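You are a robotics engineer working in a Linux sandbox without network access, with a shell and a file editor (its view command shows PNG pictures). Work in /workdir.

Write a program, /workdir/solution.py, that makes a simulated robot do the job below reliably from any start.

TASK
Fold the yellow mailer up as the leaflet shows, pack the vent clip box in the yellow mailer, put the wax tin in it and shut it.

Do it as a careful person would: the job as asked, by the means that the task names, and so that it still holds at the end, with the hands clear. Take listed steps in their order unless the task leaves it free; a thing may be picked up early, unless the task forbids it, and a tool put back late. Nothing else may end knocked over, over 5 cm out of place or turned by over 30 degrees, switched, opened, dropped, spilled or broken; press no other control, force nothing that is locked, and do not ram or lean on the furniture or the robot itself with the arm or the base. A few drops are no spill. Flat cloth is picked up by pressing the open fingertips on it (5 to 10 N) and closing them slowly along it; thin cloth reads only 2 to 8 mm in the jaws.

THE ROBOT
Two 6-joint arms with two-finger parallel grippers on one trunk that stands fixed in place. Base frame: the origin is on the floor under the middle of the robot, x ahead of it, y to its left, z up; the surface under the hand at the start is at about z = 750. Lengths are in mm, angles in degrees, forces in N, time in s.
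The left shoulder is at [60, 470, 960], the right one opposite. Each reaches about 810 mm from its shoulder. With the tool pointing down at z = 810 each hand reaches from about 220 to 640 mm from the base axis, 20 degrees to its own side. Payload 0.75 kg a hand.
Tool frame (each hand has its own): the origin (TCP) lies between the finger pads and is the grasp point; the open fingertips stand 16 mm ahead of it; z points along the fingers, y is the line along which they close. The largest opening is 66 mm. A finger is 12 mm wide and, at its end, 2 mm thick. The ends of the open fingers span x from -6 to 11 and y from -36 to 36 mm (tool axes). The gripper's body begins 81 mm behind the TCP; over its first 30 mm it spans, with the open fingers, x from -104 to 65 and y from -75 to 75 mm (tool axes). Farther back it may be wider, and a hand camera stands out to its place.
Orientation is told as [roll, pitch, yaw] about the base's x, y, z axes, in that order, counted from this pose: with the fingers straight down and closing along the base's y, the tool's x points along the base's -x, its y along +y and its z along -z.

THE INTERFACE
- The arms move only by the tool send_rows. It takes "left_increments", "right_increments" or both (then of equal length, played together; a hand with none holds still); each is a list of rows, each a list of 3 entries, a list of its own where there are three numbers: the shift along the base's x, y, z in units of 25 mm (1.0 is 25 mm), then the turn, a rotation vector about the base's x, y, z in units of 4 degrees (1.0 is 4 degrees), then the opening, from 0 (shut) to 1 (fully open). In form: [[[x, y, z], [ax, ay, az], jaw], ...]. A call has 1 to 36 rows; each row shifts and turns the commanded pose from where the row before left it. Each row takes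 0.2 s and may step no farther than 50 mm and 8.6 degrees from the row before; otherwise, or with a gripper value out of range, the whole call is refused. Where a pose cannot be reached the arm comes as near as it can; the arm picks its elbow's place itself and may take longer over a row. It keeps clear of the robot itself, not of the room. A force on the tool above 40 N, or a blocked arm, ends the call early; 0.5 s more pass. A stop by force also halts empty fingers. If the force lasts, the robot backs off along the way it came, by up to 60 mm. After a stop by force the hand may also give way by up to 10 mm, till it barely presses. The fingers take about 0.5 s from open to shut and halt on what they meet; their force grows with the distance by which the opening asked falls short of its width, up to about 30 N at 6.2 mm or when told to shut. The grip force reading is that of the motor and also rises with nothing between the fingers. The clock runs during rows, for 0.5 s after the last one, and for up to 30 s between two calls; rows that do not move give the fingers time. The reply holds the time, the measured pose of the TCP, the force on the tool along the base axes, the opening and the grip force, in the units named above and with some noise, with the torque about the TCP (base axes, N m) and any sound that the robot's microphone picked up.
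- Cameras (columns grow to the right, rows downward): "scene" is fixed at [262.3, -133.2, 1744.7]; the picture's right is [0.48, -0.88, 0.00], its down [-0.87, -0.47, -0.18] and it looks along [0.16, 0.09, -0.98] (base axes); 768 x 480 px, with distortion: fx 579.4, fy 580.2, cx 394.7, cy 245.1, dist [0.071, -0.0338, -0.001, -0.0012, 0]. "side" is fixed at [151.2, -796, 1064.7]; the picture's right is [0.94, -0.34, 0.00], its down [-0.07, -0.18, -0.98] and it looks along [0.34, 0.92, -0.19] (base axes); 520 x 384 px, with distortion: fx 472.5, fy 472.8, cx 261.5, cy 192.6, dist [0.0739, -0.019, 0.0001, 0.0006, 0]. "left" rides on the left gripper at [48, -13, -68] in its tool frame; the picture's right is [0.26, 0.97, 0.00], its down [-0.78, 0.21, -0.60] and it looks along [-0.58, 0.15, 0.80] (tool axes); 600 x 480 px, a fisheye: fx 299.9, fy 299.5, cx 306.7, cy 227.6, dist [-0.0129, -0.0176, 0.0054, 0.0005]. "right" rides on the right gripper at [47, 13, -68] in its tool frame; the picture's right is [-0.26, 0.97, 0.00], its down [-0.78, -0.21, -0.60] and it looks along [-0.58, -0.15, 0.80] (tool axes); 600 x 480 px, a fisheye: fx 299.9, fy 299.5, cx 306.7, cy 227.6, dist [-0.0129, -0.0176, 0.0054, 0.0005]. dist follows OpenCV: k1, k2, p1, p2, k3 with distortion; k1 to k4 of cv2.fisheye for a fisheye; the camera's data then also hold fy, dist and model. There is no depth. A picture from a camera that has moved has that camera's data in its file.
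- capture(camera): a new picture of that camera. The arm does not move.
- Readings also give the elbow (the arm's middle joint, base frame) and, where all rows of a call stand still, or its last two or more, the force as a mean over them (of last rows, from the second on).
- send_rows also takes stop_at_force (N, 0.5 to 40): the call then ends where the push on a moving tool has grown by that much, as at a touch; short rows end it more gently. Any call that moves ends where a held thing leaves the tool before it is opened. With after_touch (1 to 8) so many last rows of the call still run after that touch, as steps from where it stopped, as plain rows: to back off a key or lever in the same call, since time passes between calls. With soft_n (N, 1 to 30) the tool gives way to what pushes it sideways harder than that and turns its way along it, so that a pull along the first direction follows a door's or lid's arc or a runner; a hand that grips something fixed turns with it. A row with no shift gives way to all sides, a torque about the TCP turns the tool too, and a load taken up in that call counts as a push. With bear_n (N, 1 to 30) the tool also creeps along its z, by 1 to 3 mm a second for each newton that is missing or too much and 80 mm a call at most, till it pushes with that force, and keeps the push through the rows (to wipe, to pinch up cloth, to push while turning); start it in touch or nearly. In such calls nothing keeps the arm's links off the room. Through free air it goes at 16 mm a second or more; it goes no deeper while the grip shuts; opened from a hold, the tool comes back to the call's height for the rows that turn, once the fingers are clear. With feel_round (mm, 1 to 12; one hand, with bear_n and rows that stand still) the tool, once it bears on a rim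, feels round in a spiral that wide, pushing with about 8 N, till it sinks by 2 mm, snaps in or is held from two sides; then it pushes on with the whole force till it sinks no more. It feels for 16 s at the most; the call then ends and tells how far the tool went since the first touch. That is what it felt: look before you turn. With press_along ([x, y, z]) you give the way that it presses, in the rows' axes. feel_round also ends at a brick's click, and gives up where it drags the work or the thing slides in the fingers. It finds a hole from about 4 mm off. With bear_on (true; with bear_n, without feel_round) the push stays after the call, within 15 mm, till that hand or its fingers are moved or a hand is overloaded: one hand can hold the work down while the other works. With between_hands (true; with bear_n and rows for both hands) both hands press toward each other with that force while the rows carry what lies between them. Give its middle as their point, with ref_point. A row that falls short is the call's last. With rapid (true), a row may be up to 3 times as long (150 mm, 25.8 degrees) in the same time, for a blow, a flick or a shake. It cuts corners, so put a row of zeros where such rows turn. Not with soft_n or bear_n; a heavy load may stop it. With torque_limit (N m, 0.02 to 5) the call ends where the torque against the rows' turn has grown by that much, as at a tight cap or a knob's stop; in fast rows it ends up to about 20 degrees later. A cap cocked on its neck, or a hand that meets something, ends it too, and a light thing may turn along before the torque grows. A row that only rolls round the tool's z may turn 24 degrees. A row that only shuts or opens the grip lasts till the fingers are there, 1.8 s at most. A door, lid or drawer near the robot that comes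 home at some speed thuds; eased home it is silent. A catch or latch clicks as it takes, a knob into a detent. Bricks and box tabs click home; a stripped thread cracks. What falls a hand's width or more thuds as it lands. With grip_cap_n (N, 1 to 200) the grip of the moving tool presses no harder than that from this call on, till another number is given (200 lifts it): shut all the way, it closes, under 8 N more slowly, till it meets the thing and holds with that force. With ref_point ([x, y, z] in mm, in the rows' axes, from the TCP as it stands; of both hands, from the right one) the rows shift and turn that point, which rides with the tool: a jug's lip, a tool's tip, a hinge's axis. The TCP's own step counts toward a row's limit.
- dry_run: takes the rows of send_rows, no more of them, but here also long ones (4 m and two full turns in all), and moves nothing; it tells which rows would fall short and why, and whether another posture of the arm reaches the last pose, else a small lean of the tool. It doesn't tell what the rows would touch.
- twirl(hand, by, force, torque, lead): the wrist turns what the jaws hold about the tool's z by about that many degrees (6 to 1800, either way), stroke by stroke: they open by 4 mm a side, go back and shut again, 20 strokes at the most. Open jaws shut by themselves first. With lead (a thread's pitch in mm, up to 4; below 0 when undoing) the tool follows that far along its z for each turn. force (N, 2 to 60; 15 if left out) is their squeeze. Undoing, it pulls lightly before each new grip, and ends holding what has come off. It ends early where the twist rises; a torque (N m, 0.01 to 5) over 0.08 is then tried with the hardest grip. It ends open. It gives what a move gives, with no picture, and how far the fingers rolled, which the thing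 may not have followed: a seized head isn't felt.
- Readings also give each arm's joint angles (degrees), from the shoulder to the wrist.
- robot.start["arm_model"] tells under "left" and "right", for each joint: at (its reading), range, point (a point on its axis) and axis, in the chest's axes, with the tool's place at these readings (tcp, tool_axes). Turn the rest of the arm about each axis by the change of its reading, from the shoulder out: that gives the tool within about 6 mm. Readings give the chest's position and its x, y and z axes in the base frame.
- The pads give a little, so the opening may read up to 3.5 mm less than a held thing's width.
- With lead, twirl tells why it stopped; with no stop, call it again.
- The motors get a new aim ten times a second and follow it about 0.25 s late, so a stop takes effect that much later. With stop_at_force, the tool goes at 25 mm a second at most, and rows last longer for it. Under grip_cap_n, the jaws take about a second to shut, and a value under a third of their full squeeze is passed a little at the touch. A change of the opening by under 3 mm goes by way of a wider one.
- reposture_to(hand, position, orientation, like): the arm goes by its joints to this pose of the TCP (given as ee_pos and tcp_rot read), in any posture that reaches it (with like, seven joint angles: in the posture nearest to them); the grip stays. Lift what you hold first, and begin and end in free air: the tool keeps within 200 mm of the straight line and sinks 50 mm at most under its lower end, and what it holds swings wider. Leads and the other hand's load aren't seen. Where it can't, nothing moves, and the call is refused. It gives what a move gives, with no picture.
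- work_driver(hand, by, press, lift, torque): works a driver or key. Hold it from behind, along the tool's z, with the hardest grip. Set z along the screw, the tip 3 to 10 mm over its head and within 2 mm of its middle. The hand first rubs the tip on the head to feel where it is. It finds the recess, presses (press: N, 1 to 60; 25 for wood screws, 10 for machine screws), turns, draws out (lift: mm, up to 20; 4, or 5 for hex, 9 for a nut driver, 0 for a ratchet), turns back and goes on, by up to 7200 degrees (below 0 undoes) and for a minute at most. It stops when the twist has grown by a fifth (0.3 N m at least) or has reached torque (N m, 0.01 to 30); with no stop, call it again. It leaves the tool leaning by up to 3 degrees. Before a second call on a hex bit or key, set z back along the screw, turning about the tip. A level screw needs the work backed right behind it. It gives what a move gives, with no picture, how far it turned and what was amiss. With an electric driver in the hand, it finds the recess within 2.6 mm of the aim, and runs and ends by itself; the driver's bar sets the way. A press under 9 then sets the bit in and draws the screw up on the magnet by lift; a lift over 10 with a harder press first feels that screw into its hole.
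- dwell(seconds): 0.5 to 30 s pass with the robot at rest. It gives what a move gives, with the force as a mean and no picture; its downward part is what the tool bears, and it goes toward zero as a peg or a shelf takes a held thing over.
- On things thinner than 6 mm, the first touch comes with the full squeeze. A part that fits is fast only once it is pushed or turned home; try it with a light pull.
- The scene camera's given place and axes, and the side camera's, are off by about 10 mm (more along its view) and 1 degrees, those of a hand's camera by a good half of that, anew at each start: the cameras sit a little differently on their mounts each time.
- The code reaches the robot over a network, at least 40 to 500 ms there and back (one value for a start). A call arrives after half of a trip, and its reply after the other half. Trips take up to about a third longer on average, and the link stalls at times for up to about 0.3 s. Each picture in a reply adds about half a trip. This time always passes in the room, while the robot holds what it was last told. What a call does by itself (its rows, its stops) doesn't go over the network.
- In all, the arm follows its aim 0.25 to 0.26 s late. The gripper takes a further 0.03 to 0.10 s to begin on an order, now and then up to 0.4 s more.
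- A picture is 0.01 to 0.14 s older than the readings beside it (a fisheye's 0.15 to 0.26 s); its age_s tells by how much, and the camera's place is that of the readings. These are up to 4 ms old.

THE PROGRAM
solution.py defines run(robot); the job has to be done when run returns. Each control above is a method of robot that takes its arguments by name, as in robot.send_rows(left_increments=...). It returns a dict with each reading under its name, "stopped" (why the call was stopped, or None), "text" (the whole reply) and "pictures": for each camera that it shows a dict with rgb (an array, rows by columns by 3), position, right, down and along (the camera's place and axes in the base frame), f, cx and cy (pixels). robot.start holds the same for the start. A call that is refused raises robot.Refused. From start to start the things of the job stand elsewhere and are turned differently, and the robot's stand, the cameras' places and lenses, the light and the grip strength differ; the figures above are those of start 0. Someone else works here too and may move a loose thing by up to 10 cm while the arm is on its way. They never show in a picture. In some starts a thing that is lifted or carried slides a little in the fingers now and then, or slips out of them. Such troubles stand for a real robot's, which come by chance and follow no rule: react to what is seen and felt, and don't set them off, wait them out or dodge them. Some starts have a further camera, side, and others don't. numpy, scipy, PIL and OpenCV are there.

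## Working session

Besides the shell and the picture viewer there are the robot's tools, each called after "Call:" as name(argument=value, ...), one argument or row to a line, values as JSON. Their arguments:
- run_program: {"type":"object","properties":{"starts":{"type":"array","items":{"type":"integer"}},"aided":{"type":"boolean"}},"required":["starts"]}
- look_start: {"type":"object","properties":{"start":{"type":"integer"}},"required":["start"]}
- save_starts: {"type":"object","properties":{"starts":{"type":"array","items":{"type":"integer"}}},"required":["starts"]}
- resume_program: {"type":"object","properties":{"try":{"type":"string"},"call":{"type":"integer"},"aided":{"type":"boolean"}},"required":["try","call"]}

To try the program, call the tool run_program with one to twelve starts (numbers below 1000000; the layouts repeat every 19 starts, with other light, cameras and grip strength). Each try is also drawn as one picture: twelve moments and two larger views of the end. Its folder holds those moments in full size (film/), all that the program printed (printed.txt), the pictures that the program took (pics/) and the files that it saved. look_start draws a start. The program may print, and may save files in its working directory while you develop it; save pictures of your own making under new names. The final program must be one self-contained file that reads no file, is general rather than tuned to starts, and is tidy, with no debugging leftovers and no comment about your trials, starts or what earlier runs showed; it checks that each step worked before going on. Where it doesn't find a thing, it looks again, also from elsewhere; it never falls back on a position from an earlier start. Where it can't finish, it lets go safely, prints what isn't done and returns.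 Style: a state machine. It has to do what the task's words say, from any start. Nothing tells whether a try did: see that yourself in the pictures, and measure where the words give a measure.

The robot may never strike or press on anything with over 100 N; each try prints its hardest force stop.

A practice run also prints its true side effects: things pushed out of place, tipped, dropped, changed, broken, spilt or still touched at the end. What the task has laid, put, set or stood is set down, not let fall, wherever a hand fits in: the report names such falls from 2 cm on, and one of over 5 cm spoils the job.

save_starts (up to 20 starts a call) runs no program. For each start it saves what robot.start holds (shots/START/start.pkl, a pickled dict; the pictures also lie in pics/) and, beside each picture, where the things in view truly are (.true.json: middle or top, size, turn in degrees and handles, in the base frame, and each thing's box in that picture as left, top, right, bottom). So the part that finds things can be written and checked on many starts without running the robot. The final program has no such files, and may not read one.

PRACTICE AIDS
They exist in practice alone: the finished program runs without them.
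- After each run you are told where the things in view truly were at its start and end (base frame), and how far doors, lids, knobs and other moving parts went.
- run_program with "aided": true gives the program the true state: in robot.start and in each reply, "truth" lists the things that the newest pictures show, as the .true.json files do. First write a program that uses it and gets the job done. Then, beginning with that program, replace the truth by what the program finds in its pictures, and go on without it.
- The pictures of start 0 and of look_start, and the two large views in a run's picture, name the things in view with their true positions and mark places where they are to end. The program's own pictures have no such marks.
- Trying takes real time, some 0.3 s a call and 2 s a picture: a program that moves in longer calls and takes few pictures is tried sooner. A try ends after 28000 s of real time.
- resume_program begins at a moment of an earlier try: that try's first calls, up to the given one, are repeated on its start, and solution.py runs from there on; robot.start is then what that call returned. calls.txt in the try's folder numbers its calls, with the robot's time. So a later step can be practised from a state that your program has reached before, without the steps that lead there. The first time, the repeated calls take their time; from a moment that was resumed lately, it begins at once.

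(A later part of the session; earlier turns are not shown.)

Call:
run_program(
  starts=[219,224],
  aided=true,
)

```text
start 219: the program ran to its end; ended at 899 s after 387 calls; force stops 0; side effects: none; picture: runs/072_start219/film.png
truly, at the start (base frame, mm): yellow mailer middle [380.0, 55.0, 751.0], turned -110.0 degrees; vent clip box middle [549.0, 220.0, 758.0], turned 121.0 degrees; yellow mailer inside top [383.0, 54.0, 753.0], turned -110.0 degrees; wax tin middle [579.0, -158.0, 758.0], turned -117.0 degrees; yellow mailer left front ear middle [347.0, 184.0, 751.0], turned to -0.0 degrees (shut 90.0, open 0.0); yellow mailer left wall top middle [432.0, 202.0, 751.0], turned to -0.0 degrees (shut 90.0, open 0.0); yellow mailer left outer wall middle [421.0, 171.0, 751.0], turned to -0.0 degrees (shut 90.0, open 0.0); yellow mailer left inner wall middle [443.0, 232.0, 751.0], turned to -0.0 degrees (shut 90.0, open 0.0); yellow mailer front wall middle [308.0, 80.0, 751.0], turned to 0.0 degrees (shut 90.0, open 0.0); yellow mailer left back ear middle [487.0, 133.0, 751.0], turned to 0.0 degrees (shut 90.0, open 0.0); green cloth middle [308.0, -466.0, 769.0]; pivot cap middle [315.0, 415.0, 756.0], turned -90.0 degrees; pink cloth middle [461.0, -488.0, 764.0]; yellow mailer back wall middle [451.0, 29.0, 751.0], turned to -0.0 degrees (shut 90.0, open 0.0); yellow mailer left lid wing middle [556.0, 101.0, 751.0], turned to 0.0 degrees (shut 90.0, open 0.0); orange cloth middle [497.0, 440.0, 757.0]
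truly, at the end (base frame, mm): yellow mailer middle [347.0, 20.0, 751.0], turned -93.0 degrees; vent clip box middle [356.0, 56.0, 761.0], turned 175.0 degrees; yellow mailer inside top [351.0, 20.0, 753.0], turned -93.0 degrees; wax tin middle [351.0, -7.0, 761.0], turned -130.0 degrees; pivot cap middle [315.0, 415.0, 756.0], turned -90.0 degrees; green cloth middle [308.0, -466.0, 769.0]; spoiler middle [315.0, 500.0, 758.0], turned -90.0 degrees; yellow mailer left wall top middle [352.0, 110.0, 811.0], turned to 84.7 degrees (shut 90.0, open 0.0); pivot cap middle [380.0, 515.0, 756.0], turned -90.0 degrees; yellow mailer left front ear middle [325.0, 112.0, 780.0], turned to 89.4 degrees (shut 90.0, open 0.0); yellow mailer left outer wall middle [352.0, 114.0, 781.0], turned to 89.5 degrees (shut 90.0, open 0.0); yellow mailer left inner wall middle [352.0, 107.0, 782.0], turned to 94.5 degrees (shut 90.0, open 0.0); yellow mailer left lid wing middle [356.0, 101.0, 787.0], turned to 93.2 degrees (shut 90.0, open 0.0); pink cloth middle [461.0, -488.0, 764.0]; yellow mailer right wall top middle [343.0, -70.0, 811.0], turned to 83.2 degrees (shut 90.0, open 0.0); yellow mailer left back ear middle [379.0, 109.0, 780.0], turned to 89.4 degrees (shut 90.0, open 0.0)
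truly, parts that move: yellow mailer left front ear turns from 90 (shut) to 0 (open) degrees: -0 at the start, -13.3 to 149.4 on the way, 89.4 at the end; yellow mailer left wall top turns from 90 (shut) to 0 (open) degrees: -0 at the start, -1.3 to 94.3 on the way, 84.7 at the end; yellow mailer left outer wall turns from 90 (shut) to 0 (open) degrees: -0 at the start, -0.1 to 90.5 on the way, 89.5 at the end; yellow mailer left inner wall turns from 90 (shut) to 0 (open) degrees: -0 at the start, -0 to 108.1 on the way, 94.5 at the end; yellow mailer front wall turns from 90 (shut) to 0 (open) degrees: 0 at the start, 0 to 142.8 on the way, 89.5 at the end; yellow mailer left back ear turns from 90 (shut) to 0 (open) degrees: 0 at the start, -6.2 to 142.9 on the way, 89.4 at the end; yellow mailer back wall turns from 90 (shut) to 0 (open) degrees: -0 at the start, -0 to 138.8 on the way, 91.3 at the end; yellow mailer left lid wing turns from 90 (shut) to 0 (open) degrees: 0 at the start, 0 to 159.7 on the way, 93.2 at the end

start 224: the program ran to its end; ended at 951 s after 413 calls; force stops 0; side effects: none; picture: runs/072_start224/film.png
truly, at the start (base frame, mm): yellow mailer middle [367.0, 131.0, 751.0], turned -81.0 degrees; vent clip box middle [499.0, 333.0, 758.0], turned -18.0 degrees; yellow mailer inside top [371.0, 132.0, 753.0], turned -81.0 degrees; wax tin middle [495.0, -61.0, 758.0], turned 146.0 degrees; yellow mailer left outer wall middle [349.0, 253.0, 751.0], turned to -0.0 degrees (shut 90.0, open 0.0); yellow mailer left wall top middle [344.0, 285.0, 751.0], turned to -0.0 degrees (shut 90.0, open 0.0); yellow mailer left front ear middle [277.0, 229.0, 751.0], turned to -0.0 degrees (shut 90.0, open 0.0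); yellow mailer left inner wall middle [339.0, 317.0, 751.0], turned to -0.0 degrees (shut 90.0, open 0.0); yellow mailer left back ear middle [425.0, 251.0, 751.0], turned to 0.0 degrees (shut 90.0, open 0.0); pink cloth middle [461.0, -438.0, 764.0]; yellow mailer front wall middle [292.0, 120.0, 751.0], turned to 0.0 degrees (shut 90.0, open 0.0); green cloth middle [308.0, -416.0, 769.0]; yellow mailer back wall middle [443.0, 142.0, 751.0], turned to -0.0 degrees (shut 90.0, open 0.0); yellow mailer left lid wing middle [500.0, 255.0, 751.0], turned to 0.0 degrees (shut 90.0, open 0.0); pivot cap middle [315.0, 465.0, 756.0], turned -90.0 degrees; yellow mailer lid middle [516.0, 153.0, 751.0], turned to -0.0 degrees (shut 90.0, open 0.0)
truly, at the end (base frame, mm): yellow mailer middle [363.0, 31.0, 751.0], turned -90.0 degrees; vent clip box middle [370.0, 70.0, 761.0], turned 1.0 degrees; yellow mailer inside top [367.0, 31.0, 753.0], turned -90.0 degrees; wax tin middle [370.0, 6.0, 761.0], turned 134.0 degrees; green cloth middle [308.0, -416.0, 769.0]; pivot cap middle [315.0, 465.0, 756.0], turned -90.0 degrees; yellow mailer left wall top middle [363.0, 122.0, 811.0], turned to 79.5 degrees (shut 90.0, open 0.0); pink cloth middle [461.0, -438.0, 764.0]; yellow mailer left front ear middle [336.0, 121.0, 780.0], turned to 89.4 degrees (shut 90.0, open 0.0); yellow mailer left outer wall middle [363.0, 125.0, 781.0], turned to 89.6 degrees (shut 90.0, open 0.0); yellow mailer left inner wall middle [363.0, 118.0, 783.0], turned to 99.7 degrees (shut 90.0, open 0.0); yellow mailer left lid wing middle [366.0, 111.0, 787.0], turned to 95.3 degrees (shut 90.0, open 0.0); spoiler middle [315.0, 550.0, 758.0], turned -90.0 degrees; yellow mailer left back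 ear middle [389.0, 122.0, 779.0], turned to 89.4 degrees (shut 90.0, open 0.0); yellow mailer right wall top middle [364.0, -59.0, 811.0], turned to 78.0 degrees (shut 90.0, open 0.0); pivot cap middle [380.0, 565.0, 756.0], turned -90.0 degrees
truly, parts that move: yellow mailer left outer wall turns from 90 (shut) to 0 (open) degrees: -0 at the start, -0.1 to 90.6 on the way, 89.6 at the end; yellow mailer left wall top turns from 90 (shut) to 0 (open) degrees: -0 at the start, -1.5 to 89.4 on the way, 79.5 at the end; yellow mailer left front ear turns from 90 (shut) to 0 (open) degrees: -0 at the start, -16.8 to 147.9 on the way, 89.4 at the end; yellow mailer left inner wall turns from 90 (shut) to 0 (open) degrees: -0 at the start, -0 to 106.5 on the way, 99.7 at the end; yellow mailer left back ear turns from 90 (shut) to 0 (open) degrees: 0 at the start, -5.2 to 146.4 on the way, 89.4 at the end; yellow mailer front wall turns from 90 (shut) to 0 (open) degrees: 0 at the start, 0 to 144.2 on the way, 89.2 at the end; yellow mailer back wall turns from 90 (shut) to 0 (open) degrees: -0 at the start, -0 to 138.2 on the way, 83.1 at the end; yellow mailer left lid wing turns from 90 (shut) to 0 (open) degrees: 0 at the start, 0 to 161.8 on the way, 95.3 at the end
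```

```bash
cd /workdir && python3 sm.py 072; grep -h "calib\|straddle\|packed\|held" runs/072*/log.txt
```

```text
## 072_start219
1.survey@0 off [-2.7 -1.3] edge 250 blank [380 55 -20] ; 2mar@25 ; 3plb@27 |[32 24 -20] |[11 8 -7] ; 4plb@44 |[11 8 -7] |[-0 0 -0] ; 5lif@61 lean 9 |[1 -0 0] F 36 ; 6lib@76 |[-6 6 -0] F 36 B 38 ; 7stf@91 |[-4 6 0] F 84 B 37 ; 8stb@100 |[-6 6 -0] F 84 B 81 ; 9rie@110 |[-6 6 -0] F 76 B 81 RFE 90 ; 10rie@119 |[-6 6 -0] F 76 B 72 RBE 88 ; 11lee@128 |[-3 7 -0] F 75 B 73 LFE 91 ; 12lee@142 |[-3 8 -0] F 75 B 72 LBE 86 ; 13les@151 |[-3 7 -0] F 75 B 72 <creased> M[3 -3 -1] LO 58 |[1 5 -1] F 75 B 72 LO 28 LT 2 LI 3 ; 14les@173 |[1 6 -1] F 84 B 84 RFE 103 RBE 101 click <rolled> M[1 -4 -1] F 83 B 84 LO 90 LT 88 LI 92 RFE 89 RBE 84 |[-1 1 -1] F 82 B 81 LT 81(88) LI 98(92) RFE 84 RBE 84 ; 15les@198 ; 16ris@198 click <rolled> F? 81 B? 81 LT 86 RFE 90 RBE 90 RO 90 RT 86 RI 95 |[-1 3 -1] ; 17ris@224 ; 18pab@224 straddle 1 |[-1 4 -1] <put> M[1 -2 -0] |[-0 5 -2] packed [ 2.9 30.4 -0.2] ; 19pat@264 straddle 1 |[-0 4 -2] 281 tin right [334 9 0] 0.59 true[335 8 841 50] |[-2 7 -2] packed [  4.3 -27.1   1.6] ; 20riw@298 |[-3 10 -1] e[2 1 -0] LID 0(5) |[-5 12 -3] e[3 1 -0] RW 98 |[-7 12 -2] e[2 1 0] ; 21lew@321 <squeezed> <slid> |[16 -0 -0] |[15 -6 -1] e[2 1 -0] RW 100(96) |[11 -8 1] e[2 1 -0] LW 92 RW 100(96) ; 22fot@353 |[1 -9 -3] e[2 1 0] TUCK 50 RW 104(96) ; 23fot@366 ; 24shl@366 <hold> M[-2 -1 -0] RW 96 <sq open> M[-1 -2 -0] LID 66 TUCK 99 RW 96 <squared> M[-2 -2 -0] F 90 B? 91 LID 92 RW 96 |[0 -10 -3] F 89 LID 89 TUCK 90 RW 104(96) ; 25.retire@386 The mailer is folded, packed and shut. end t899
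## 072_start224
1.survey@0 off [ 2.4 -1.8] edge 254 blank [367 131 8] ; 2mar@25 aside wax tin [496.9 -64.5   0. ] [ 554. -186.] straddle 0 ; 3mar@48 ; 4plb@50 |[21 100 8] |[6 8 2] ; 5plb@66 |[6 8 2] |[2 -0 -0] ; 6lif@84 lean 11 |[4 -2 -0] F 37 ; 7lib@98 |[-0 3 -0] F 36 B 39 ; 8stf@115 |[1 3 -0] F 85 B 39 ; 9stb@124 |[0 3 -0] F 84 B 81 ; 10rie@134 |[1 4 -0] F 77 B 81 RFE 89 ; 11rie@143 |[1 4 -0] F 77 B 72 RBE 88 ; 12lee@152 |[2 4 -0] F 77 B 72 LFE 91 ; 13lee@166 |[2 5 -0] F 77 B 71 LFE 93(88) LBE 91 ; 14les@175 |[3 5 -0] F 77 B 71 <creased> M[3 -5 -1] LFE 87 LO 55 LT 13 |[5 1 -1] F 77 B 71 LFE 92(87) LO 27 LT 4 LI 6(1) ; 15les@197 |[5 1 -1] F 82 B 86 LI 6(1) RFE 104(99) RBE 101 click <rolled> M[2 -5 -0] F 82 B 86 LO 90 LT 82 LI 98 RFE 86 RBE 86 |[6 -4 -1] F 81 B 79 RFE 78(73) RBE 82 ; 16les@219 ; 17ris@219 click <rolled> M[2 1 1] F 80 B? 80 RFE 90 RBE 90 RO 90 RT 80 RI 101 |[7 -3 -1] ; 18ris@247 ; 19pab@247 straddle 0 |[8 -3 -1] |[6 0 -2] packed [ 2.4 30.5  2.3] ; 20pat@283 straddle -1 |[6 -1 -2] 300 tin right None 0.55 true[344 4 839 -46] |[5 1 -1] packed [  6.1 -25.7   1.4] ; 21riw@316 |[1 7 -2] e[2 2 -0] LID 0(5) |[-3 8 -3] e[2 1 -0] B 86(82) LID 0(4) RW 91(96) |[-5 8 -3] ; 22lew@339 <squeezed> <slid> |[16 -0 -0] |[14 -4 -1] B 87(82) LID 0(5) |[10 -6 1] e[2 0 0] LW 96 RW 107(96) ; 23fot@370 |[-6 -6 -2] TUCK 53 RW 109(96) ; 24fot@383 ; 25shl@383 <squeezed> RW 96 <slid> RW 96 |[17 0 -0] RW 108(96) <hold> RW 96 <sq open> LID 66 TUCK 98 RW 96 <squared> F 89 B? 91 LID 92 RW 96 |[17 -0 -0] F 88 LID 94 TUCK 89 RW 108(96) ; 26.retire@412 The mailer is folded, packed and shut. end t951
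   calib [1.  0.8 0.9 1.4 1.1 0.5] 10 [ 0.9  0.6 -0.6 -2.2  0.7  0.3] [ 0.3  0.3 -0.5 -1.5  1.7 -0.9]
   ! 187 stopped in row 13 (left hand): the held thing left the tool; the commanded pose is now the measured one
   ! 213 stopped in row 13 (right hand): the held thing left the tool; the commanded pose is now the measured one
   straddle 1
   held      [200 187 7] F[1 1 4] w44.1 @240
   packed [ 2.9 30.4 -0.2]
   straddle 1
   held      [235 -187 6] F[-4 -2 4] w52.2 @275
   packed [  4.3 -27.1   1.6]
The mailer is folded, packed and shut.
   calib [0.8 1.3 0.7 0.8 0.6 0.7] 10 [-0.3  0.1 -0.2  0.8 -0.5  4.4] [-0.7 -0.1  0.2  0.5  0.5 -2.9]
   straddle 0
   held      [96 -208 6] F[-0 -0 4] w51.6 @38
   ! 208 stopped in row 13 (left hand): the held thing left the tool; the commanded pose is now the measured one
   ! 235 stopped in row 12 (right hand): the held thing left the tool; the commanded pose is now the measured one
   straddle 0
   held      [140 308 7] F[-2 1 4] w44.9 @261
   packed [ 2.4 30.5  2.3]
   straddle -1
   held      [208 -205 5] F[2 2 3] w51.8 @294
   packed [  6.1 -25.7   1.4]
The mailer is folded, packed and shut.
```

```bash
cd /workdir && python3 final.py && cp solution.py final_073.py
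```

```text
dupes []
2327 lines
```

Call:
run_program(
  starts=[231,232,233,234,235,236,237,238,239,240,241,242],
  aided=false,
)

```text
start 231: the program ran to its end; ended at 976 s after 356 calls; force stops 0; side effects: none; picture: runs/073_start231/film.png
truly, at the start (base frame, mm): yellow mailer middle [349.0, 2.0, 751.0], turned -70.0 degrees; vent clip box middle [565.0, 209.0, 758.0], turned 127.0 degrees; yellow mailer inside top [353.0, 4.0, 753.0], turned -70.0 degrees; wax tin middle [460.0, -253.0, 758.0], turned 92.0 degrees; yellow mailer right front ear middle [317.0, -127.0, 751.0], turned to -0.0 degrees (shut 90.0, open 0.0); yellow mailer right outer wall middle [391.0, -114.0, 751.0], turned to -0.0 degrees (shut 90.0, open 0.0); yellow mailer right wall top middle [402.0, -144.0, 751.0], turned to -0.0 degrees (shut 90.0, open 0.0); yellow mailer right inner wall middle [413.0, -175.0, 751.0], turned to -0.0 degrees (shut 90.0, open 0.0); yellow mailer front wall middle [278.0, -24.0, 751.0], turned to 0.0 degrees (shut 90.0, open 0.0); yellow mailer right back ear middle [457.0, -76.0, 751.0], turned to 0.0 degrees (shut 90.0, open 0.0); yellow mailer left outer wall middle [308.0, 118.0, 751.0], turned to -0.0 degrees (shut 90.0, open 0.0); yellow mailer left wall top middle [297.0, 149.0, 751.0], turned to -0.0 degrees (shut 90.0, open 0.0); yellow mailer left inner wall middle [286.0, 179.0, 751.0], turned to -0.0 degrees (shut 90.0, open 0.0); yellow mailer left back ear middle [382.0, 131.0, 751.0], turned to 0.0 degrees (shut 90.0, open 0.0); yellow mailer back wall middle [421.0, 28.0, 751.0], turned to -0.0 degrees (shut 90.0, open 0.0); yellow mailer left front ear middle [242.0, 80.0, 751.0], turned to -0.0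 degrees (shut 90.0, open 0.0)
truly, at the end (base frame, mm): yellow mailer middle [361.0, 2.0, 752.0], turned -89.0 degrees; vent clip box middle [368.0, 46.0, 762.0], turned 175.0 degrees; yellow mailer inside top [365.0, 2.0, 753.0], turned -89.0 degrees; wax tin middle [367.0, -21.0, 761.0], turned 50.0 degrees; pivot cap middle [315.0, 365.0, 756.0], turned -90.0 degrees; spoiler middle [315.0, 450.0, 758.0], turned -90.0 degrees; pivot cap middle [380.0, 465.0, 756.0], turned -90.0 degrees; green cloth middle [308.0, -516.0, 769.0]; yellow mailer left wall top middle [360.0, 93.0, 810.0], turned to 95.0 degrees (shut 90.0, open 0.0); yellow mailer right wall top middle [363.0, -88.0, 811.0], turned to 81.2 degrees (shut 90.0, open 0.0); orange cloth middle [497.0, 390.0, 757.0]; yellow mailer left front ear middle [333.0, 92.0, 780.0], turned to 89.4 degrees (shut 90.0, open 0.0); yellow mailer left outer wall middle [360.0, 96.0, 781.0], turned to 89.5 degrees (shut 90.0, open 0.0); yellow mailer right front ear middle [336.0, -88.0, 780.0], turned to 89.4 degrees (shut 90.0, open 0.0); yellow mailer right outer wall middle [363.0, -91.0, 781.0], turned to 89.6 degrees (shut 90.0, open 0.0); yellow mailer left inner wall middle [360.0, 89.0, 781.0], turned to 84.3 degrees (shut 90.0, open 0.0)
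truly, parts that move: yellow mailer right front ear turns from 90 (shut) to 0 (open) degrees: -0 at the start, -14.8 to 145.5 on the way, 89.4 at the end; yellow mailer right outer wall turns from 90 (shut) to 0 (open) degrees: -0 at the start, -0 to 90.5 on the way, 89.6 at the end; yellow mailer right wall top turns from 90 (shut) to 0 (open) degrees: -0 at the start, -0.9 to 88.2 on the way, 81.2 at the end; yellow mailer right inner wall turns from 90 (shut) to 0 (open) degrees: -0 at the start, -0 to 105.7 on the way, 98 at the end; yellow mailer front wall turns from 90 (shut) to 0 (open) degrees: 0 at the start, 0 to 143.5 on the way, 89.2 at the end; yellow mailer right back ear turns from 90 (shut) to 0 (open) degrees: 0 at the start, -5.6 to 142.7 on the way, 89.4 at the end; yellow mailer left outer wall turns from 90 (shut) to 0 (open) degrees: -0 at the start, -0.1 to 90.5 on the way, 89.5 at the end; yellow mailer left wall top turns from 90 (shut) to 0 (open) degrees: -0 at the start, -1.3 to 97.7 on the way, 95 at the end
The mailer is folded, packed and shut.

start 232: the program ran to its end; ended at 1128 s after 432 calls; force stops 0; side effects: none; picture: runs/073_start232/film.png
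truly, at the start (base frame, mm): yellow mailer middle [378.0, 115.0, 751.0], turned -75.0 degrees; vent clip box middle [420.0, 338.0, 758.0], turned 91.0 degrees; yellow mailer inside top [382.0, 116.0, 753.0], turned -75.0 degrees; wax tin middle [339.0, -185.0, 758.0], turned 13.0 degrees; yellow mailer right front ear middle [336.0, -11.0, 751.0], turned to -0.0 degrees (shut 90.0, open 0.0); yellow mailer right outer wall middle [411.0, -4.0, 751.0], turned to -0.0 degrees (shut 90.0, open 0.0); yellow mailer right wall top middle [419.0, -35.0, 751.0], turned to -0.0 degrees (shut 90.0, open 0.0); yellow mailer front wall middle [305.0, 95.0, 751.0], turned to 0.0 degrees (shut 90.0, open 0.0); yellow mailer left back ear middle [420.0, 241.0, 751.0], turned to 0.0 degrees (shut 90.0, open 0.0); yellow mailer left inner wall middle [328.0, 296.0, 751.0], turned to -0.0 degrees (shut 90.0, open 0.0); yellow mailer right inner wall middle [428.0, -66.0, 751.0], turned to -0.0 degrees (shut 90.0, open 0.0); yellow mailer left wall top middle [336.0, 265.0, 751.0], turned to -0.0 degrees (shut 90.0, open 0.0); yellow mailer left lid wing middle [495.0, 254.0, 751.0], turned to 0.0 degrees (shut 90.0, open 0.0); yellow mailer left outer wall middle [345.0, 233.0, 751.0], turned to -0.0 degrees (shut 90.0, open 0.0); pivot cap middle [315.0, 465.0, 756.0], turned -90.0 degrees; orange cloth middle [497.0, 491.0, 757.0]
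truly, at the end (base frame, mm): yellow mailer middle [346.0, 23.0, 752.0], turned -92.0 degrees; vent clip box middle [352.0, 60.0, 761.0], turned 176.0 degrees; yellow mailer inside top [350.0, 23.0, 753.0], turned -92.0 degrees; wax tin middle [350.0, -4.0, 761.0], turned 2.0 degrees; green cloth middle [308.0, -416.0, 769.0]; pivot cap middle [315.0, 465.0, 756.0], turned -90.0 degrees; yellow mailer left wall top middle [349.0, 113.0, 810.0], turned to 95.0 degrees (shut 90.0, open 0.0); pink cloth middle [461.0, -438.0, 764.0]; yellow mailer left front ear middle [322.0, 114.0, 780.0], turned to 89.4 degrees (shut 90.0, open 0.0); yellow mailer left outer wall middle [349.0, 116.0, 781.0], turned to 89.5 degrees (shut 90.0, open 0.0); yellow mailer left inner wall middle [348.0, 109.0, 781.0], turned to 84.3 degrees (shut 90.0, open 0.0); yellow mailer left lid wing middle [353.0, 103.0, 787.0], turned to 95.2 degrees (shut 90.0, open 0.0); spoiler middle [315.0, 550.0, 758.0], turned -90.0 degrees; yellow mailer left back ear middle [376.0, 112.0, 780.0], turned to 89.4 degrees (shut 90.0, open 0.0); yellow mailer right wall top middle [343.0, -67.0, 811.0], turned to 79.5 degrees (shut 90.0, open 0.0); pivot cap middle [380.0, 565.0, 756.0], turned -90.0 degrees
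truly, parts that move: yellow mailer right front ear turns from 90 (shut) to 0 (open) degrees: -0 at the start, -15.7 to 143.1 on the way, 89.4 at the end; yellow mailer right outer wall turns from 90 (shut) to 0 (open) degrees: -0 at the start, -0.1 to 90.5 on the way, 89.6 at the end; yellow mailer right wall top turns from 90 (shut) to 0 (open) degrees: -0 at the start, -0.9 to 88.5 on the way, 79.5 at the end; yellow mailer front wall turns from 90 (shut) to 0 (open) degrees: 0 at the start, 0 to 143.8 on the way, 89.2 at the end; yellow mailer left back ear turns from 90 (shut) to 0 (open) degrees: 0 at the start, -5.3 to 141.8 on the way, 89.4 at the end; yellow mailer left inner wall turns from 90 (shut) to 0 (open) degrees: -0 at the start, -0 to 105.4 on the way, 84.3 at the end; yellow mailer right inner wall turns from 90 (shut) to 0 (open) degrees: -0 at the start, -0 to 108.6 on the way, 99.7 at the end; yellow mailer left wall top turns from 90 (shut) to 0 (open) degrees: -0 at the start, -1.2 to 98.8 on the way, 95 at the end
The mailer is folded, packed and shut.

start 233: the program ran to its end; ended at 979 s after 382 calls; force stops 0; side effects: none; picture: runs/073_start233/film.png
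truly, at the start (base frame, mm): yellow mailer middle [381.0, 16.0, 751.0], turned -115.0 degrees; vent clip box middle [557.0, 190.0, 758.0], turned -39.0 degrees; yellow mailer inside top [385.0, 14.0, 753.0], turned -115.0 degrees; wax tin middle [381.0, -228.0, 758.0], turned -19.0 degrees; yellow mailer left front ear middle [360.0, 147.0, 751.0], turned to -0.0 degrees (shut 90.0, open 0.0); yellow mailer left wall top middle [447.0, 157.0, 751.0], turned to -0.0 degrees (shut 90.0, open 0.0); yellow mailer left outer wall middle [433.0, 127.0, 751.0], turned to -0.0 degrees (shut 90.0, open 0.0); yellow mailer left inner wall middle [461.0, 186.0, 751.0], turned to -0.0 degrees (shut 90.0, open 0.0); yellow mailer right wall top middle [315.0, -125.0, 751.0], turned to -0.0 degrees (shut 90.0, open 0.0); yellow mailer right inner wall middle [302.0, -154.0, 751.0], turned to -0.0 degrees (shut 90.0, open 0.0); yellow mailer front wall middle [313.0, 48.0, 751.0], turned to 0.0 degrees (shut 90.0, open 0.0); yellow mailer right outer wall middle [329.0, -96.0, 751.0], turned to -0.0 degrees (shut 90.0, open 0.0); yellow mailer left back ear middle [495.0, 84.0, 751.0], turned to 0.0 degrees (shut 90.0, open 0.0); yellow mailer right back ear middle [402.0, -115.0, 751.0], turned to 0.0 degrees (shut 90.0, open 0.0); yellow mailer right front ear middle [267.0, -52.0, 751.0], turned to -0.0 degrees (shut 90.0, open 0.0); pivot cap middle [315.0, 365.0, 756.0], turned -90.0 degrees
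truly, at the end (base frame, mm): yellow mailer middle [350.0, 5.0, 751.0], turned -90.0 degrees; vent clip box middle [354.0, 43.0, 761.0], turned 1.0 degrees; yellow mailer inside top [354.0, 6.0, 753.0], turned -90.0 degrees; wax tin middle [354.0, -21.0, 761.0], turned -33.0 degrees; pivot cap middle [315.0, 365.0, 756.0], turned -90.0 degrees; spoiler middle [315.0, 450.0, 758.0], turned -90.0 degrees; green cloth middle [308.0, -516.0, 769.0]; pivot cap middle [380.0, 465.0, 756.0], turned -90.0 degrees; yellow mailer left wall top middle [350.0, 96.0, 811.0], turned to 82.7 degrees (shut 90.0, open 0.0); yellow mailer right wall top middle [350.0, -85.0, 811.0], turned to 81.9 degrees (shut 90.0, open 0.0); orange cloth middle [497.0, 390.0, 757.0]; yellow mailer left outer wall middle [349.0, 99.0, 781.0], turned to 89.6 degrees (shut 90.0, open 0.0); yellow mailer left front ear middle [323.0, 95.0, 780.0], turned to 89.4 degrees (shut 90.0, open 0.0); yellow mailer left inner wall middle [350.0, 92.0, 783.0], turned to 96.6 degrees (shut 90.0, open 0.0); yellow mailer left lid wing middle [353.0, 86.0, 787.0], turned to 94.7 degrees (shut 90.0, open 0.0); yellow mailer left back ear middle [376.0, 96.0, 780.0], turned to 89.4 degrees (shut 90.0, open 0.0)
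truly, parts that move: yellow mailer left front ear turns from 90 (shut) to 0 (open) degrees: -0 at the start, -16.1 to 153.6 on the way, 89.4 at the end; yellow mailer left wall top turns from 90 (shut) to 0 (open) degrees: -0 at the start, -1.4 to 95.5 on the way, 82.7 at the end; yellow mailer left outer wall turns from 90 (shut) to 0 (open) degrees: -0 at the start, -0.1 to 90.5 on the way, 89.6 at the end; yellow mailer left inner wall turns from 90 (shut) to 0 (open) degrees: -0 at the start, -0 to 102.9 on the way, 96.6 at the end; yellow mailer right wall top turns from 90 (shut) to 0 (open) degrees: -0 at the start, -0.7 to 87 on the way, 81.9 at the end; yellow mailer right inner wall turns from 90 (shut) to 0 (open) degrees: -0 at the start, -0 to 108.8 on the way, 97.3 at the end; yellow mailer front wall turns from 90 (shut) to 0 (open) degrees: 0 at the start, 0 to 143.9 on the way, 89.3 at the end; yellow mailer right outer wall turns from 90 (shut) to 0 (open) degrees: -0 at the start, -0.1 to 90.5 on the way, 89.6 at the end
The mailer is folded, packed and shut.

start 234: the program ran to its end; ended at 1000 s after 371 calls; force stops 0; side effects: none; picture: runs/073_start234/film.png
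truly, at the start (base frame, mm): yellow mailer middle [349.0, -67.0, 751.0], turned -95.0 degrees; vent clip box middle [488.0, 117.0, 758.0], turned 87.0 degrees; yellow mailer inside top [353.0, -68.0, 753.0], turned -95.0 degrees; wax tin middle [562.0, -269.0, 758.0], turned 27.0 degrees; yellow mailer left wall top middle [362.0, 88.0, 751.0], turned to -0.0 degrees (shut 90.0, open 0.0); yellow mailer left inner wall middle [365.0, 120.0, 751.0], turned to -0.0 degrees (shut 90.0, open 0.0); yellow mailer left outer wall middle [360.0, 55.0, 751.0], turned to -0.0 degrees (shut 90.0, open 0.0); yellow mailer left front ear middle [284.0, 49.0, 751.0], turned to -0.0 degrees (shut 90.0, open 0.0); yellow mailer right inner wall middle [333.0, -254.0, 751.0], turned to -0.0 degrees (shut 90.0, open 0.0); yellow mailer right wall top middle [335.0, -223.0, 751.0], turned to -0.0 degrees (shut 90.0, open 0.0); yellow mailer right outer wall middle [338.0, -190.0, 751.0], turned to -0.0 degrees (shut 90.0, open 0.0); yellow mailer right back ear middle [414.0, -183.0, 751.0], turned to 0.0 degrees (shut 90.0, open 0.0); yellow mailer left back ear middle [433.0, 36.0, 751.0], turned to 0.0 degrees (shut 90.0, open 0.0); yellow mailer right lid wing middle [489.0, -183.0, 751.0], turned to 0.0 degrees (shut 90.0, open 0.0); yellow mailer right front ear middle [265.0, -171.0, 751.0], turned to -0.0 degrees (shut 90.0, open 0.0); yellow mailer front wall middle [273.0, -61.0, 751.0], turned to -0.0 degrees (shut 90.0, open 0.0)
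truly, at the end (base frame, mm): yellow mailer middle [365.0, -8.0, 751.0], turned -90.0 degrees; vent clip box middle [370.0, 35.0, 761.0], turned 176.0 degrees; yellow mailer inside top [369.0, -8.0, 753.0], turned -90.0 degrees; wax tin middle [366.0, -37.0, 761.0], turned 16.0 degrees; pivot cap middle [315.0, 315.0, 756.0], turned -90.0 degrees; spoiler middle [315.0, 400.0, 758.0], turned -90.0 degrees; pivot cap middle [380.0, 415.0, 756.0], turned -90.0 degrees; yellow mailer right wall top middle [365.0, -98.0, 811.0], turned to 78.8 degrees (shut 90.0, open 0.0); orange cloth middle [497.0, 340.0, 757.0]; yellow mailer left wall top middle [365.0, 82.0, 811.0], turned to 83.4 degrees (shut 90.0, open 0.0); green cloth middle [308.0, -566.0, 769.0]; yellow mailer right front ear middle [338.0, -98.0, 780.0], turned to 89.4 degrees (shut 90.0, open 0.0); yellow mailer right outer wall middle [365.0, -102.0, 781.0], turned to 89.6 degrees (shut 90.0, open 0.0); yellow mailer right inner wall middle [365.0, -95.0, 783.0], turned to 100.4 degrees (shut 90.0, open 0.0); yellow mailer right lid wing middle [369.0, -89.0, 787.0], turned to 94.7 degrees (shut 90.0, open 0.0); yellow mailer right back ear middle [392.0, -98.0, 780.0], turned to 89.4 degrees (shut 90.0, open 0.0)
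truly, parts that move: yellow mailer left wall top turns from 90 (shut) to 0 (open) degrees: -0 at the start, -1.4 to 97 on the way, 83.4 at the end; yellow mailer left inner wall turns from 90 (shut) to 0 (open) degrees: -0 at the start, -0 to 106.6 on the way, 95.9 at the end; yellow mailer left outer wall turns from 90 (shut) to 0 (open) degrees: -0 at the start, -0.1 to 90.6 on the way, 89.5 at the end; yellow mailer left front ear turns from 90 (shut) to 0 (open) degrees: -0 at the start, -14.5 to 152.9 on the way, 89.4 at the end; yellow mailer right inner wall turns from 90 (shut) to 0 (open) degrees: -0 at the start, -0.1 to 108.5 on the way, 100.4 at the end; yellow mailer right wall top turns from 90 (shut) to 0 (open) degrees: -0 at the start, -0.8 to 85.5 on the way, 78.8 at the end; yellow mailer right outer wall turns from 90 (shut) to 0 (open) degrees: -0 at the start, -0 to 91 on the way, 89.6 at the end; yellow mailer right back ear turns from 90 (shut) to 0 (open) degrees: 0 at the start, -6 to 143 on the way, 89.4 at the end
The mailer is folded, packed and shut.

start 235: the program ran to its end; ended at 864 s after 342 calls; force stops 0; side effects: none; picture: runs/073_start235/film.png
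truly, at the start (base frame, mm): yellow mailer middle [380.0, 99.0, 751.0], turned -89.0 degrees; vent clip box middle [534.0, 333.0, 758.0], turned 135.0 degrees; yellow mailer inside top [384.0, 99.0, 753.0], turned -89.0 degrees; wax tin middle [551.0, -179.0, 758.0], turned 128.0 degrees; blue helmet middle [446.0, 790.0, 879.0], turned -90.0 degrees; spoiler middle [315.0, 550.0, 758.0], turned -90.0 degrees; pivot cap middle [380.0, 565.0, 756.0], turned -90.0 degrees; pivot cap middle [315.0, 465.0, 756.0], turned -90.0 degrees; pink cloth middle [461.0, -438.0, 764.0]; green cloth middle [308.0, -416.0, 769.0]; orange cloth middle [497.0, 490.0, 757.0]; cloth tray middle [520.0, 490.0, 757.0], turned -90.0 degrees
truly, at the end (base frame, mm): yellow mailer middle [359.0, 30.0, 751.0], turned -91.0 degrees; vent clip box middle [355.0, 71.0, 761.0], turned 176.0 degrees; yellow mailer inside top [363.0, 30.0, 753.0], turned -91.0 degrees; wax tin middle [363.0, -1.0, 761.0], turned 118.0 degrees; green cloth middle [308.0, -416.0, 769.0]; pivot cap middle [315.0, 465.0, 756.0], turned -90.0 degrees; yellow mailer left wall top middle [360.0, 121.0, 811.0], turned to 78.4 degrees (shut 90.0, open 0.0); pink cloth middle [461.0, -438.0, 764.0]; yellow mailer left front ear middle [333.0, 121.0, 780.0], turned to 89.4 degrees (shut 90.0, open 0.0); yellow mailer left outer wall middle [360.0, 124.0, 781.0], turned to 89.6 degrees (shut 90.0, open 0.0); yellow mailer left inner wall middle [360.0, 117.0, 783.0], turned to 100.8 degrees (shut 90.0, open 0.0); yellow mailer left lid wing middle [364.0, 111.0, 787.0], turned to 94.5 degrees (shut 90.0, open 0.0); spoiler middle [315.0, 550.0, 758.0], turned -90.0 degrees; yellow mailer left back ear middle [387.0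, 120.0, 780.0], turned to 89.4 degrees (shut 90.0, open 0.0); yellow mailer right wall top middle [358.0, -60.0, 811.0], turned to 79.4 degrees (shut 90.0, open 0.0); pivot cap middle [380.0, 565.0, 756.0], turned -90.0 degrees
truly, parts that move: yellow mailer left inner wall turns from 90 (shut) to 0 (open) degrees: -0 at the start, -0 to 108.5 on the way, 100.8 at the end; yellow mailer left wall top turns from 90 (shut) to 0 (open) degrees: -0 at the start, -1.3 to 90.9 on the way, 78.4 at the end; yellow mailer left front ear turns from 90 (shut) to 0 (open) degrees: -0 at the start, -17.2 to 155.7 on the way, 89.4 at the end; yellow mailer left outer wall turns from 90 (shut) to 0 (open) degrees: -0 at the start, -0.1 to 90.6 on the way, 89.6 at the end; yellow mailer left back ear turns from 90 (shut) to 0 (open) degrees: 0 at the start, -5.1 to 147.6 on the way, 89.4 at the end; yellow mailer front wall turns from 90 (shut) to 0 (open) degrees: 0 at the start, 0 to 144.3 on the way, 89.2 at the end; yellow mailer back wall turns from 90 (shut) to 0 (open) degrees: -0 at the start, -0 to 138.1 on the way, 91.3 at the end; yellow mailer lid turns from 90 (shut) to 0 (open) degrees: -0 at the start, -0.3 to 94.1 on the way, 93.9 at the end
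The mailer is folded, packed and shut.

start 236: the program ran to its end; ended at 874 s after 360 calls; force stops 0; side effects: none; picture: runs/073_start236/film.png
truly, at the start (base frame, mm): yellow mailer middle [357.0, -109.0, 751.0], turned -96.0 degrees; vent clip box middle [462.0, 168.0, 758.0], turned -141.0 degrees; yellow mailer inside top [361.0, -109.0, 753.0], turned -96.0 degrees; wax tin middle [592.0, -323.0, 758.0], turned -115.0 degrees; yellow mailer left wall top middle [375.0, 46.0, 751.0], turned to -0.0 degrees (shut 90.0, open 0.0); yellow mailer left outer wall middle [371.0, 13.0, 751.0], turned to -0.0 degrees (shut 90.0, open 0.0); yellow mailer left inner wall middle [378.0, 78.0, 751.0], turned to -0.0 degrees (shut 90.0, open 0.0); yellow mailer left front ear middle [295.0, 9.0, 751.0], turned to -0.0 degrees (shut 90.0, open 0.0); yellow mailer right outer wall middle [343.0, -231.0, 751.0], turned to -0.0 degrees (shut 90.0, open 0.0); yellow mailer right wall top middle [340.0, -264.0, 751.0], turned to -0.0 degrees (shut 90.0, open 0.0); yellow mailer right back ear middle [419.0, -227.0, 751.0], turned to 0.0 degrees (shut 90.0, open 0.0); yellow mailer left back ear middle [443.0, -8.0, 751.0], turned to 0.0 degrees (shut 90.0, open 0.0); yellow mailer right inner wall middle [336.0, -296.0, 751.0], turned to -0.0 degrees (shut 90.0, open 0.0); yellow mailer right front ear middle [271.0, -210.0, 751.0], turned to -0.0 degrees (shut 90.0, open 0.0); yellow mailer back wall middle [433.0, -117.0, 751.0], turned to -0.0 degrees (shut 90.0, open 0.0); yellow mailer front wall middle [282.0, -100.0, 751.0], turned to 0.0 degrees (shut 90.0, open 0.0)
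truly, at the end (base frame, mm): yellow mailer middle [363.0, -17.0, 751.0], turned -90.0 degrees; vent clip box middle [369.0, 26.0, 761.0], turned 179.0 degrees; yellow mailer inside top [367.0, -17.0, 753.0], turned -90.0 degrees; wax tin middle [369.0, -44.0, 761.0], turned -116.0 degrees; pivot cap middle [315.0, 315.0, 756.0], turned -90.0 degrees; spoiler middle [315.0, 400.0, 758.0], turned -90.0 degrees; pivot cap middle [380.0, 415.0, 756.0], turned -90.0 degrees; yellow mailer right wall top middle [363.0, -107.0, 811.0], turned to 78.0 degrees (shut 90.0, open 0.0); orange cloth middle [497.0, 341.0, 757.0]; green cloth middle [308.0, -566.0, 769.0]; yellow mailer right front ear middle [336.0, -107.0, 780.0], turned to 89.4 degrees (shut 90.0, open 0.0); yellow mailer left wall top middle [363.0, 74.0, 811.0], turned to 78.0 degrees (shut 90.0, open 0.0); yellow mailer right outer wall middle [363.0, -110.0, 781.0], turned to 89.6 degrees (shut 90.0, open 0.0); yellow mailer right inner wall middle [363.0, -103.0, 783.0], turned to 101.2 degrees (shut 90.0, open 0.0); yellow mailer right lid wing middle [366.0, -97.0, 787.0], turned to 95.8 degrees (shut 90.0, open 0.0); yellow mailer right back ear middle [390.0, -107.0, 779.0], turned to 89.4 degrees (shut 90.0, open 0.0)
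truly, parts that move: yellow mailer left wall top turns from 90 (shut) to 0 (open) degrees: -0 at the start, -1.3 to 90 on the way, 78 at the end; yellow mailer left outer wall turns from 90 (shut) to 0 (open) degrees: -0 at the start, -0.1 to 90.6 on the way, 89.6 at the end; yellow mailer left inner wall turns from 90 (shut) to 0 (open) degrees: -0 at the start, -0 to 107.9 on the way, 101.2 at the end; yellow mailer left front ear turns from 90 (shut) to 0 (open) degrees: -0 at the start, -13.2 to 143.2 on the way, 89.4 at the end; yellow mailer right outer wall turns from 90 (shut) to 0 (open) degrees: -0 at the start, -0 to 90.5 on the way, 89.6 at the end; yellow mailer right wall top turns from 90 (shut) to 0 (open) degrees: -0 at the start, -0.9 to 82.2 on the way, 78 at the end; yellow mailer right back ear turns from 90 (shut) to 0 (open) degrees: 0 at the start, -5.5 to 142.6 on the way, 89.4 at the end; yellow mailer left back ear turns from 90 (shut) to 0 (open) degrees: 0 at the start, -5.5 to 144.2 on the way, 90 at the end
The mailer is folded, packed and shut.

start 237: the program ran to its end; ended at 1002 s after 372 calls; force stops 1, the hardest at 40 N; side effects: none; picture: runs/073_start237/film.png
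truly, at the start (base frame, mm): yellow mailer middle [367.0, -27.0, 751.0], turned -109.0 degrees; vent clip box middle [343.0, 211.0, 758.0], turned 36.0 degrees; yellow mailer inside top [371.0, -29.0, 753.0], turned -109.0 degrees; wax tin middle [520.0, -273.0, 758.0], turned 160.0 degrees; yellow mailer right wall top middle [315.0, -175.0, 751.0], turned to -0.0 degrees (shut 90.0, open 0.0); yellow mailer right back ear middle [401.0, -156.0, 751.0], turned to 0.0 degrees (shut 90.0, open 0.0); yellow mailer right inner wall middle [305.0, -205.0, 751.0], turned to -0.0 degrees (shut 90.0, open 0.0); yellow mailer right outer wall middle [326.0, -144.0, 751.0], turned to -0.0 degrees (shut 90.0, open 0.0); yellow mailer right lid wing middle [474.0, -174.0, 751.0], turned to 0.0 degrees (shut 90.0, open 0.0); yellow mailer right front ear middle [260.0, -107.0, 751.0], turned to -0.0 degrees (shut 90.0, open 0.0); yellow mailer back wall middle [439.0, -53.0, 751.0], turned to -0.0 degrees (shut 90.0, open 0.0); yellow mailer lid middle [509.0, -77.0, 751.0], turned to -0.0 degrees (shut 90.0, open 0.0); yellow mailer left front ear middle [333.0, 101.0, 751.0], turned to -0.0 degrees (shut 90.0, open 0.0); yellow mailer front wall middle [296.0, -2.0, 751.0], turned to 0.0 degrees (shut 90.0, open 0.0); yellow mailer tuck flap middle [576.0, -101.0, 751.0], turned to -0.0 degrees (shut 90.0, open 0.0); yellow mailer left outer wall middle [408.0, 89.0, 751.0], turned to -0.0 degrees (shut 90.0, open 0.0)
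truly, at the end (base frame, mm): yellow mailer middle [350.0, -19.0, 752.0], turned -91.0 degrees; vent clip box middle [355.0, 20.0, 762.0], turned -3.0 degrees; yellow mailer inside top [354.0, -19.0, 753.0], turned -91.0 degrees; wax tin middle [354.0, -45.0, 761.0], turned 149.0 degrees; pivot cap middle [315.0, 365.0, 756.0], turned -90.0 degrees; spoiler middle [315.0, 450.0, 758.0], turned -90.0 degrees; pivot cap middle [380.0, 465.0, 756.0], turned -90.0 degrees; green cloth middle [308.0, -516.0, 769.0]; yellow mailer right wall top middle [347.0, -109.0, 811.0], turned to 81.2 degrees (shut 90.0, open 0.0); yellow mailer right outer wall middle [347.0, -112.0, 781.0], turned to 89.6 degrees (shut 90.0, open 0.0); yellow mailer right front ear middle [321.0, -108.0, 780.0], turned to 89.4 degrees (shut 90.0, open 0.0); yellow mailer right inner wall middle [347.0, -105.0, 783.0], turned to 98.0 degrees (shut 90.0, open 0.0); orange cloth middle [497.0, 390.0, 757.0]; yellow mailer right lid wing middle [353.0, -99.0, 787.0], turned to 95.9 degrees (shut 90.0, open 0.0); yellow mailer left wall top middle [352.0, 72.0, 810.0], turned to 95.0 degrees (shut 90.0, open 0.0); yellow mailer right back ear middle [375.0, -109.0, 780.0], turned to 89.4 degrees (shut 90.0, open 0.0)
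truly, parts that move: yellow mailer right wall top turns from 90 (shut) to 0 (open) degrees: -0 at the start, -0.9 to 87.9 on the way, 81.2 at the end; yellow mailer right back ear turns from 90 (shut) to 0 (open) degrees: 0 at the start, -5.6 to 145.8 on the way, 89.4 at the end; yellow mailer right inner wall turns from 90 (shut) to 0 (open) degrees: -0 at the start, -0 to 108.7 on the way, 98 at the end; yellow mailer right outer wall turns from 90 (shut) to 0 (open) degrees: -0 at the start, -0 to 90.5 on the way, 89.6 at the end; yellow mailer right lid wing turns from 90 (shut) to 0 (open) degrees: 0 at the start, 0 to 162.5 on the way, 95.9 at the end; yellow mailer right front ear turns from 90 (shut) to 0 (open) degrees: -0 at the start, -15.3 to 147.8 on the way, 89.4 at the end; yellow mailer back wall turns from 90 (shut) to 0 (open) degrees: -0 at the start, -0 to 138.5 on the way, 84.5 at the end; yellow mailer lid turns from 90 (shut) to 0 (open) degrees: -0 at the start, -0.3 to 95 on the way, 94.9 at the end
While creasing the back wall: a move was stopped.
The mailer is folded, packed and shut.

start 238: the program ran to its end; ended at 1011 s after 379 calls; force stops 0; side effects: none; picture: runs/073_start238/film.png
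truly, at the start (base frame, mm): yellow mailer middle [380.0, 55.0, 751.0], turned -110.0 degrees; vent clip box middle [549.0, 220.0, 758.0], turned 121.0 degrees; yellow mailer inside top [383.0, 54.0, 753.0], turned -110.0 degrees; wax tin middle [579.0, -158.0, 758.0], turned -117.0 degrees; yellow mailer left inner wall middle [443.0, 232.0, 751.0], turned to -0.0 degrees (shut 90.0, open 0.0); yellow mailer left wall top middle [432.0, 202.0, 751.0], turned to -0.0 degrees (shut 90.0, open 0.0); yellow mailer left outer wall middle [421.0, 171.0, 751.0], turned to -0.0 degrees (shut 90.0, open 0.0); yellow mailer left front ear middle [347.0, 184.0, 751.0], turned to -0.0 degrees (shut 90.0, open 0.0); yellow mailer left back ear middle [487.0, 133.0, 751.0], turned to 0.0 degrees (shut 90.0, open 0.0); pivot cap middle [315.0, 415.0, 756.0], turned -90.0 degrees; orange cloth middle [497.0, 441.0, 757.0]; cloth tray middle [520.0, 440.0, 757.0], turned -90.0 degrees; yellow mailer left lid wing middle [556.0, 102.0, 751.0], turned to 0.0 degrees (shut 90.0, open 0.0); yellow mailer front wall middle [308.0, 81.0, 751.0], turned to 0.0 degrees (shut 90.0, open 0.0); helmet trim leaflet middle [711.0, 370.0, 890.0], turned -90.0 degrees; yellow mailer back wall middle [451.0, 29.0, 751.0], turned to -0.0 degrees (shut 90.0, open 0.0)
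truly, at the end (base frame, mm): yellow mailer middle [362.0, 30.0, 751.0], turned -90.0 degrees; vent clip box middle [364.0, 71.0, 761.0], turned 178.0 degrees; yellow mailer inside top [366.0, 30.0, 753.0], turned -90.0 degrees; wax tin middle [368.0, 4.0, 761.0], turned -128.0 degrees; pivot cap middle [315.0, 415.0, 756.0], turned -90.0 degrees; green cloth middle [308.0, -466.0, 769.0]; yellow mailer left wall top middle [361.0, 121.0, 811.0], turned to 79.8 degrees (shut 90.0, open 0.0); spoiler middle [315.0, 500.0, 758.0], turned -90.0 degrees; yellow mailer left front ear middle [334.0, 120.0, 780.0], turned to 89.4 degrees (shut 90.0, open 0.0); yellow mailer left outer wall middle [361.0, 124.0, 781.0], turned to 89.6 degrees (shut 90.0, open 0.0); pivot cap middle [380.0, 515.0, 756.0], turned -90.0 degrees; yellow mailer left inner wall middle [361.0, 117.0, 783.0], turned to 99.3 degrees (shut 90.0, open 0.0); yellow mailer left lid wing middle [364.0, 111.0, 787.0], turned to 94.6 degrees (shut 90.0, open 0.0); yellow mailer left back ear middle [387.0, 121.0, 779.0], turned to 89.4 degrees (shut 90.0, open 0.0); pink cloth middle [461.0, -488.0, 764.0]; orange cloth middle [497.0, 441.0, 757.0]
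truly, parts that move: yellow mailer left inner wall turns from 90 (shut) to 0 (open) degrees: -0 at the start, -0 to 100.1 on the way, 99.3 at the end; yellow mailer left wall top turns from 90 (shut) to 0 (open) degrees: -0 at the start, -1.4 to 97.9 on the way, 79.8 at the end; yellow mailer left outer wall turns from 90 (shut) to 0 (open) degrees: -0 at the start, -0.1 to 90.5 on the way, 89.6 at the end; yellow mailer left front ear turns from 90 (shut) to 0 (open) degrees: -0 at the start, -16 to 149.1 on the way, 89.4 at the end; yellow mailer left back ear turns from 90 (shut) to 0 (open) degrees: 0 at the start, -5.9 to 145.9 on the way, 89.4 at the end; yellow mailer left lid wing turns from 90 (shut) to 0 (open) degrees: 0 at the start, 0 to 160.6 on the way, 94.6 at the end; yellow mailer front wall turns from 90 (shut) to 0 (open) degrees: 0 at the start, 0 to 143.9 on the way, 89.2 at the end; yellow mailer back wall turns from 90 (shut) to 0 (open) degrees: -0 at the start, -0 to 138.6 on the way, 91.3 at the end
The mailer is folded, packed and shut.

start 239: the program ran to its end; ended at 1046 s after 378 calls; force stops 0; side effects: none; picture: runs/073_start239/film.png
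truly, at the start (base frame, mm): yellow mailer middle [351.0, -79.0, 751.0], turned -87.0 degrees; vent clip box middle [490.0, 161.0, 758.0], turned -86.0 degrees; yellow mailer inside top [355.0, -79.0, 753.0], turned -87.0 degrees; wax tin middle [498.0, -309.0, 758.0], turned -136.0 degrees; yellow mailer right inner wall middle [362.0, -267.0, 751.0], turned to -0.0 degrees (shut 90.0, open 0.0); yellow mailer right wall top middle [360.0, -235.0, 751.0], turned to -0.0 degrees (shut 90.0, open 0.0); yellow mailer right outer wall middle [358.0, -202.0, 751.0], turned to -0.0 degrees (shut 90.0, open 0.0); yellow mailer right back ear middle [432.0, -185.0, 751.0], turned to 0.0 degrees (shut 90.0, open 0.0); yellow mailer right front ear middle [283.0, -193.0, 751.0], turned to -0.0 degrees (shut 90.0, open 0.0); yellow mailer right lid wing middle [507.0, -174.0, 751.0], turned to 0.0 degrees (shut 90.0, open 0.0); yellow mailer left inner wall middle [341.0, 108.0, 751.0], turned to -0.0 degrees (shut 90.0, open 0.0); yellow mailer left wall top middle [343.0, 77.0, 751.0], turned to -0.0 degrees (shut 90.0, open 0.0); yellow mailer left outer wall middle [345.0, 44.0, 751.0], turned to -0.0 degrees (shut 90.0, open 0.0); yellow mailer back wall middle [428.0, -75.0, 751.0], turned to -0.0 degrees (shut 90.0, open 0.0); yellow mailer front wall middle [276.0, -83.0, 751.0], turned to 0.0 degrees (shut 90.0, open 0.0); yellow mailer left front ear middle [271.0, 27.0, 751.0], turned to -0.0 degrees (shut 90.0, open 0.0)
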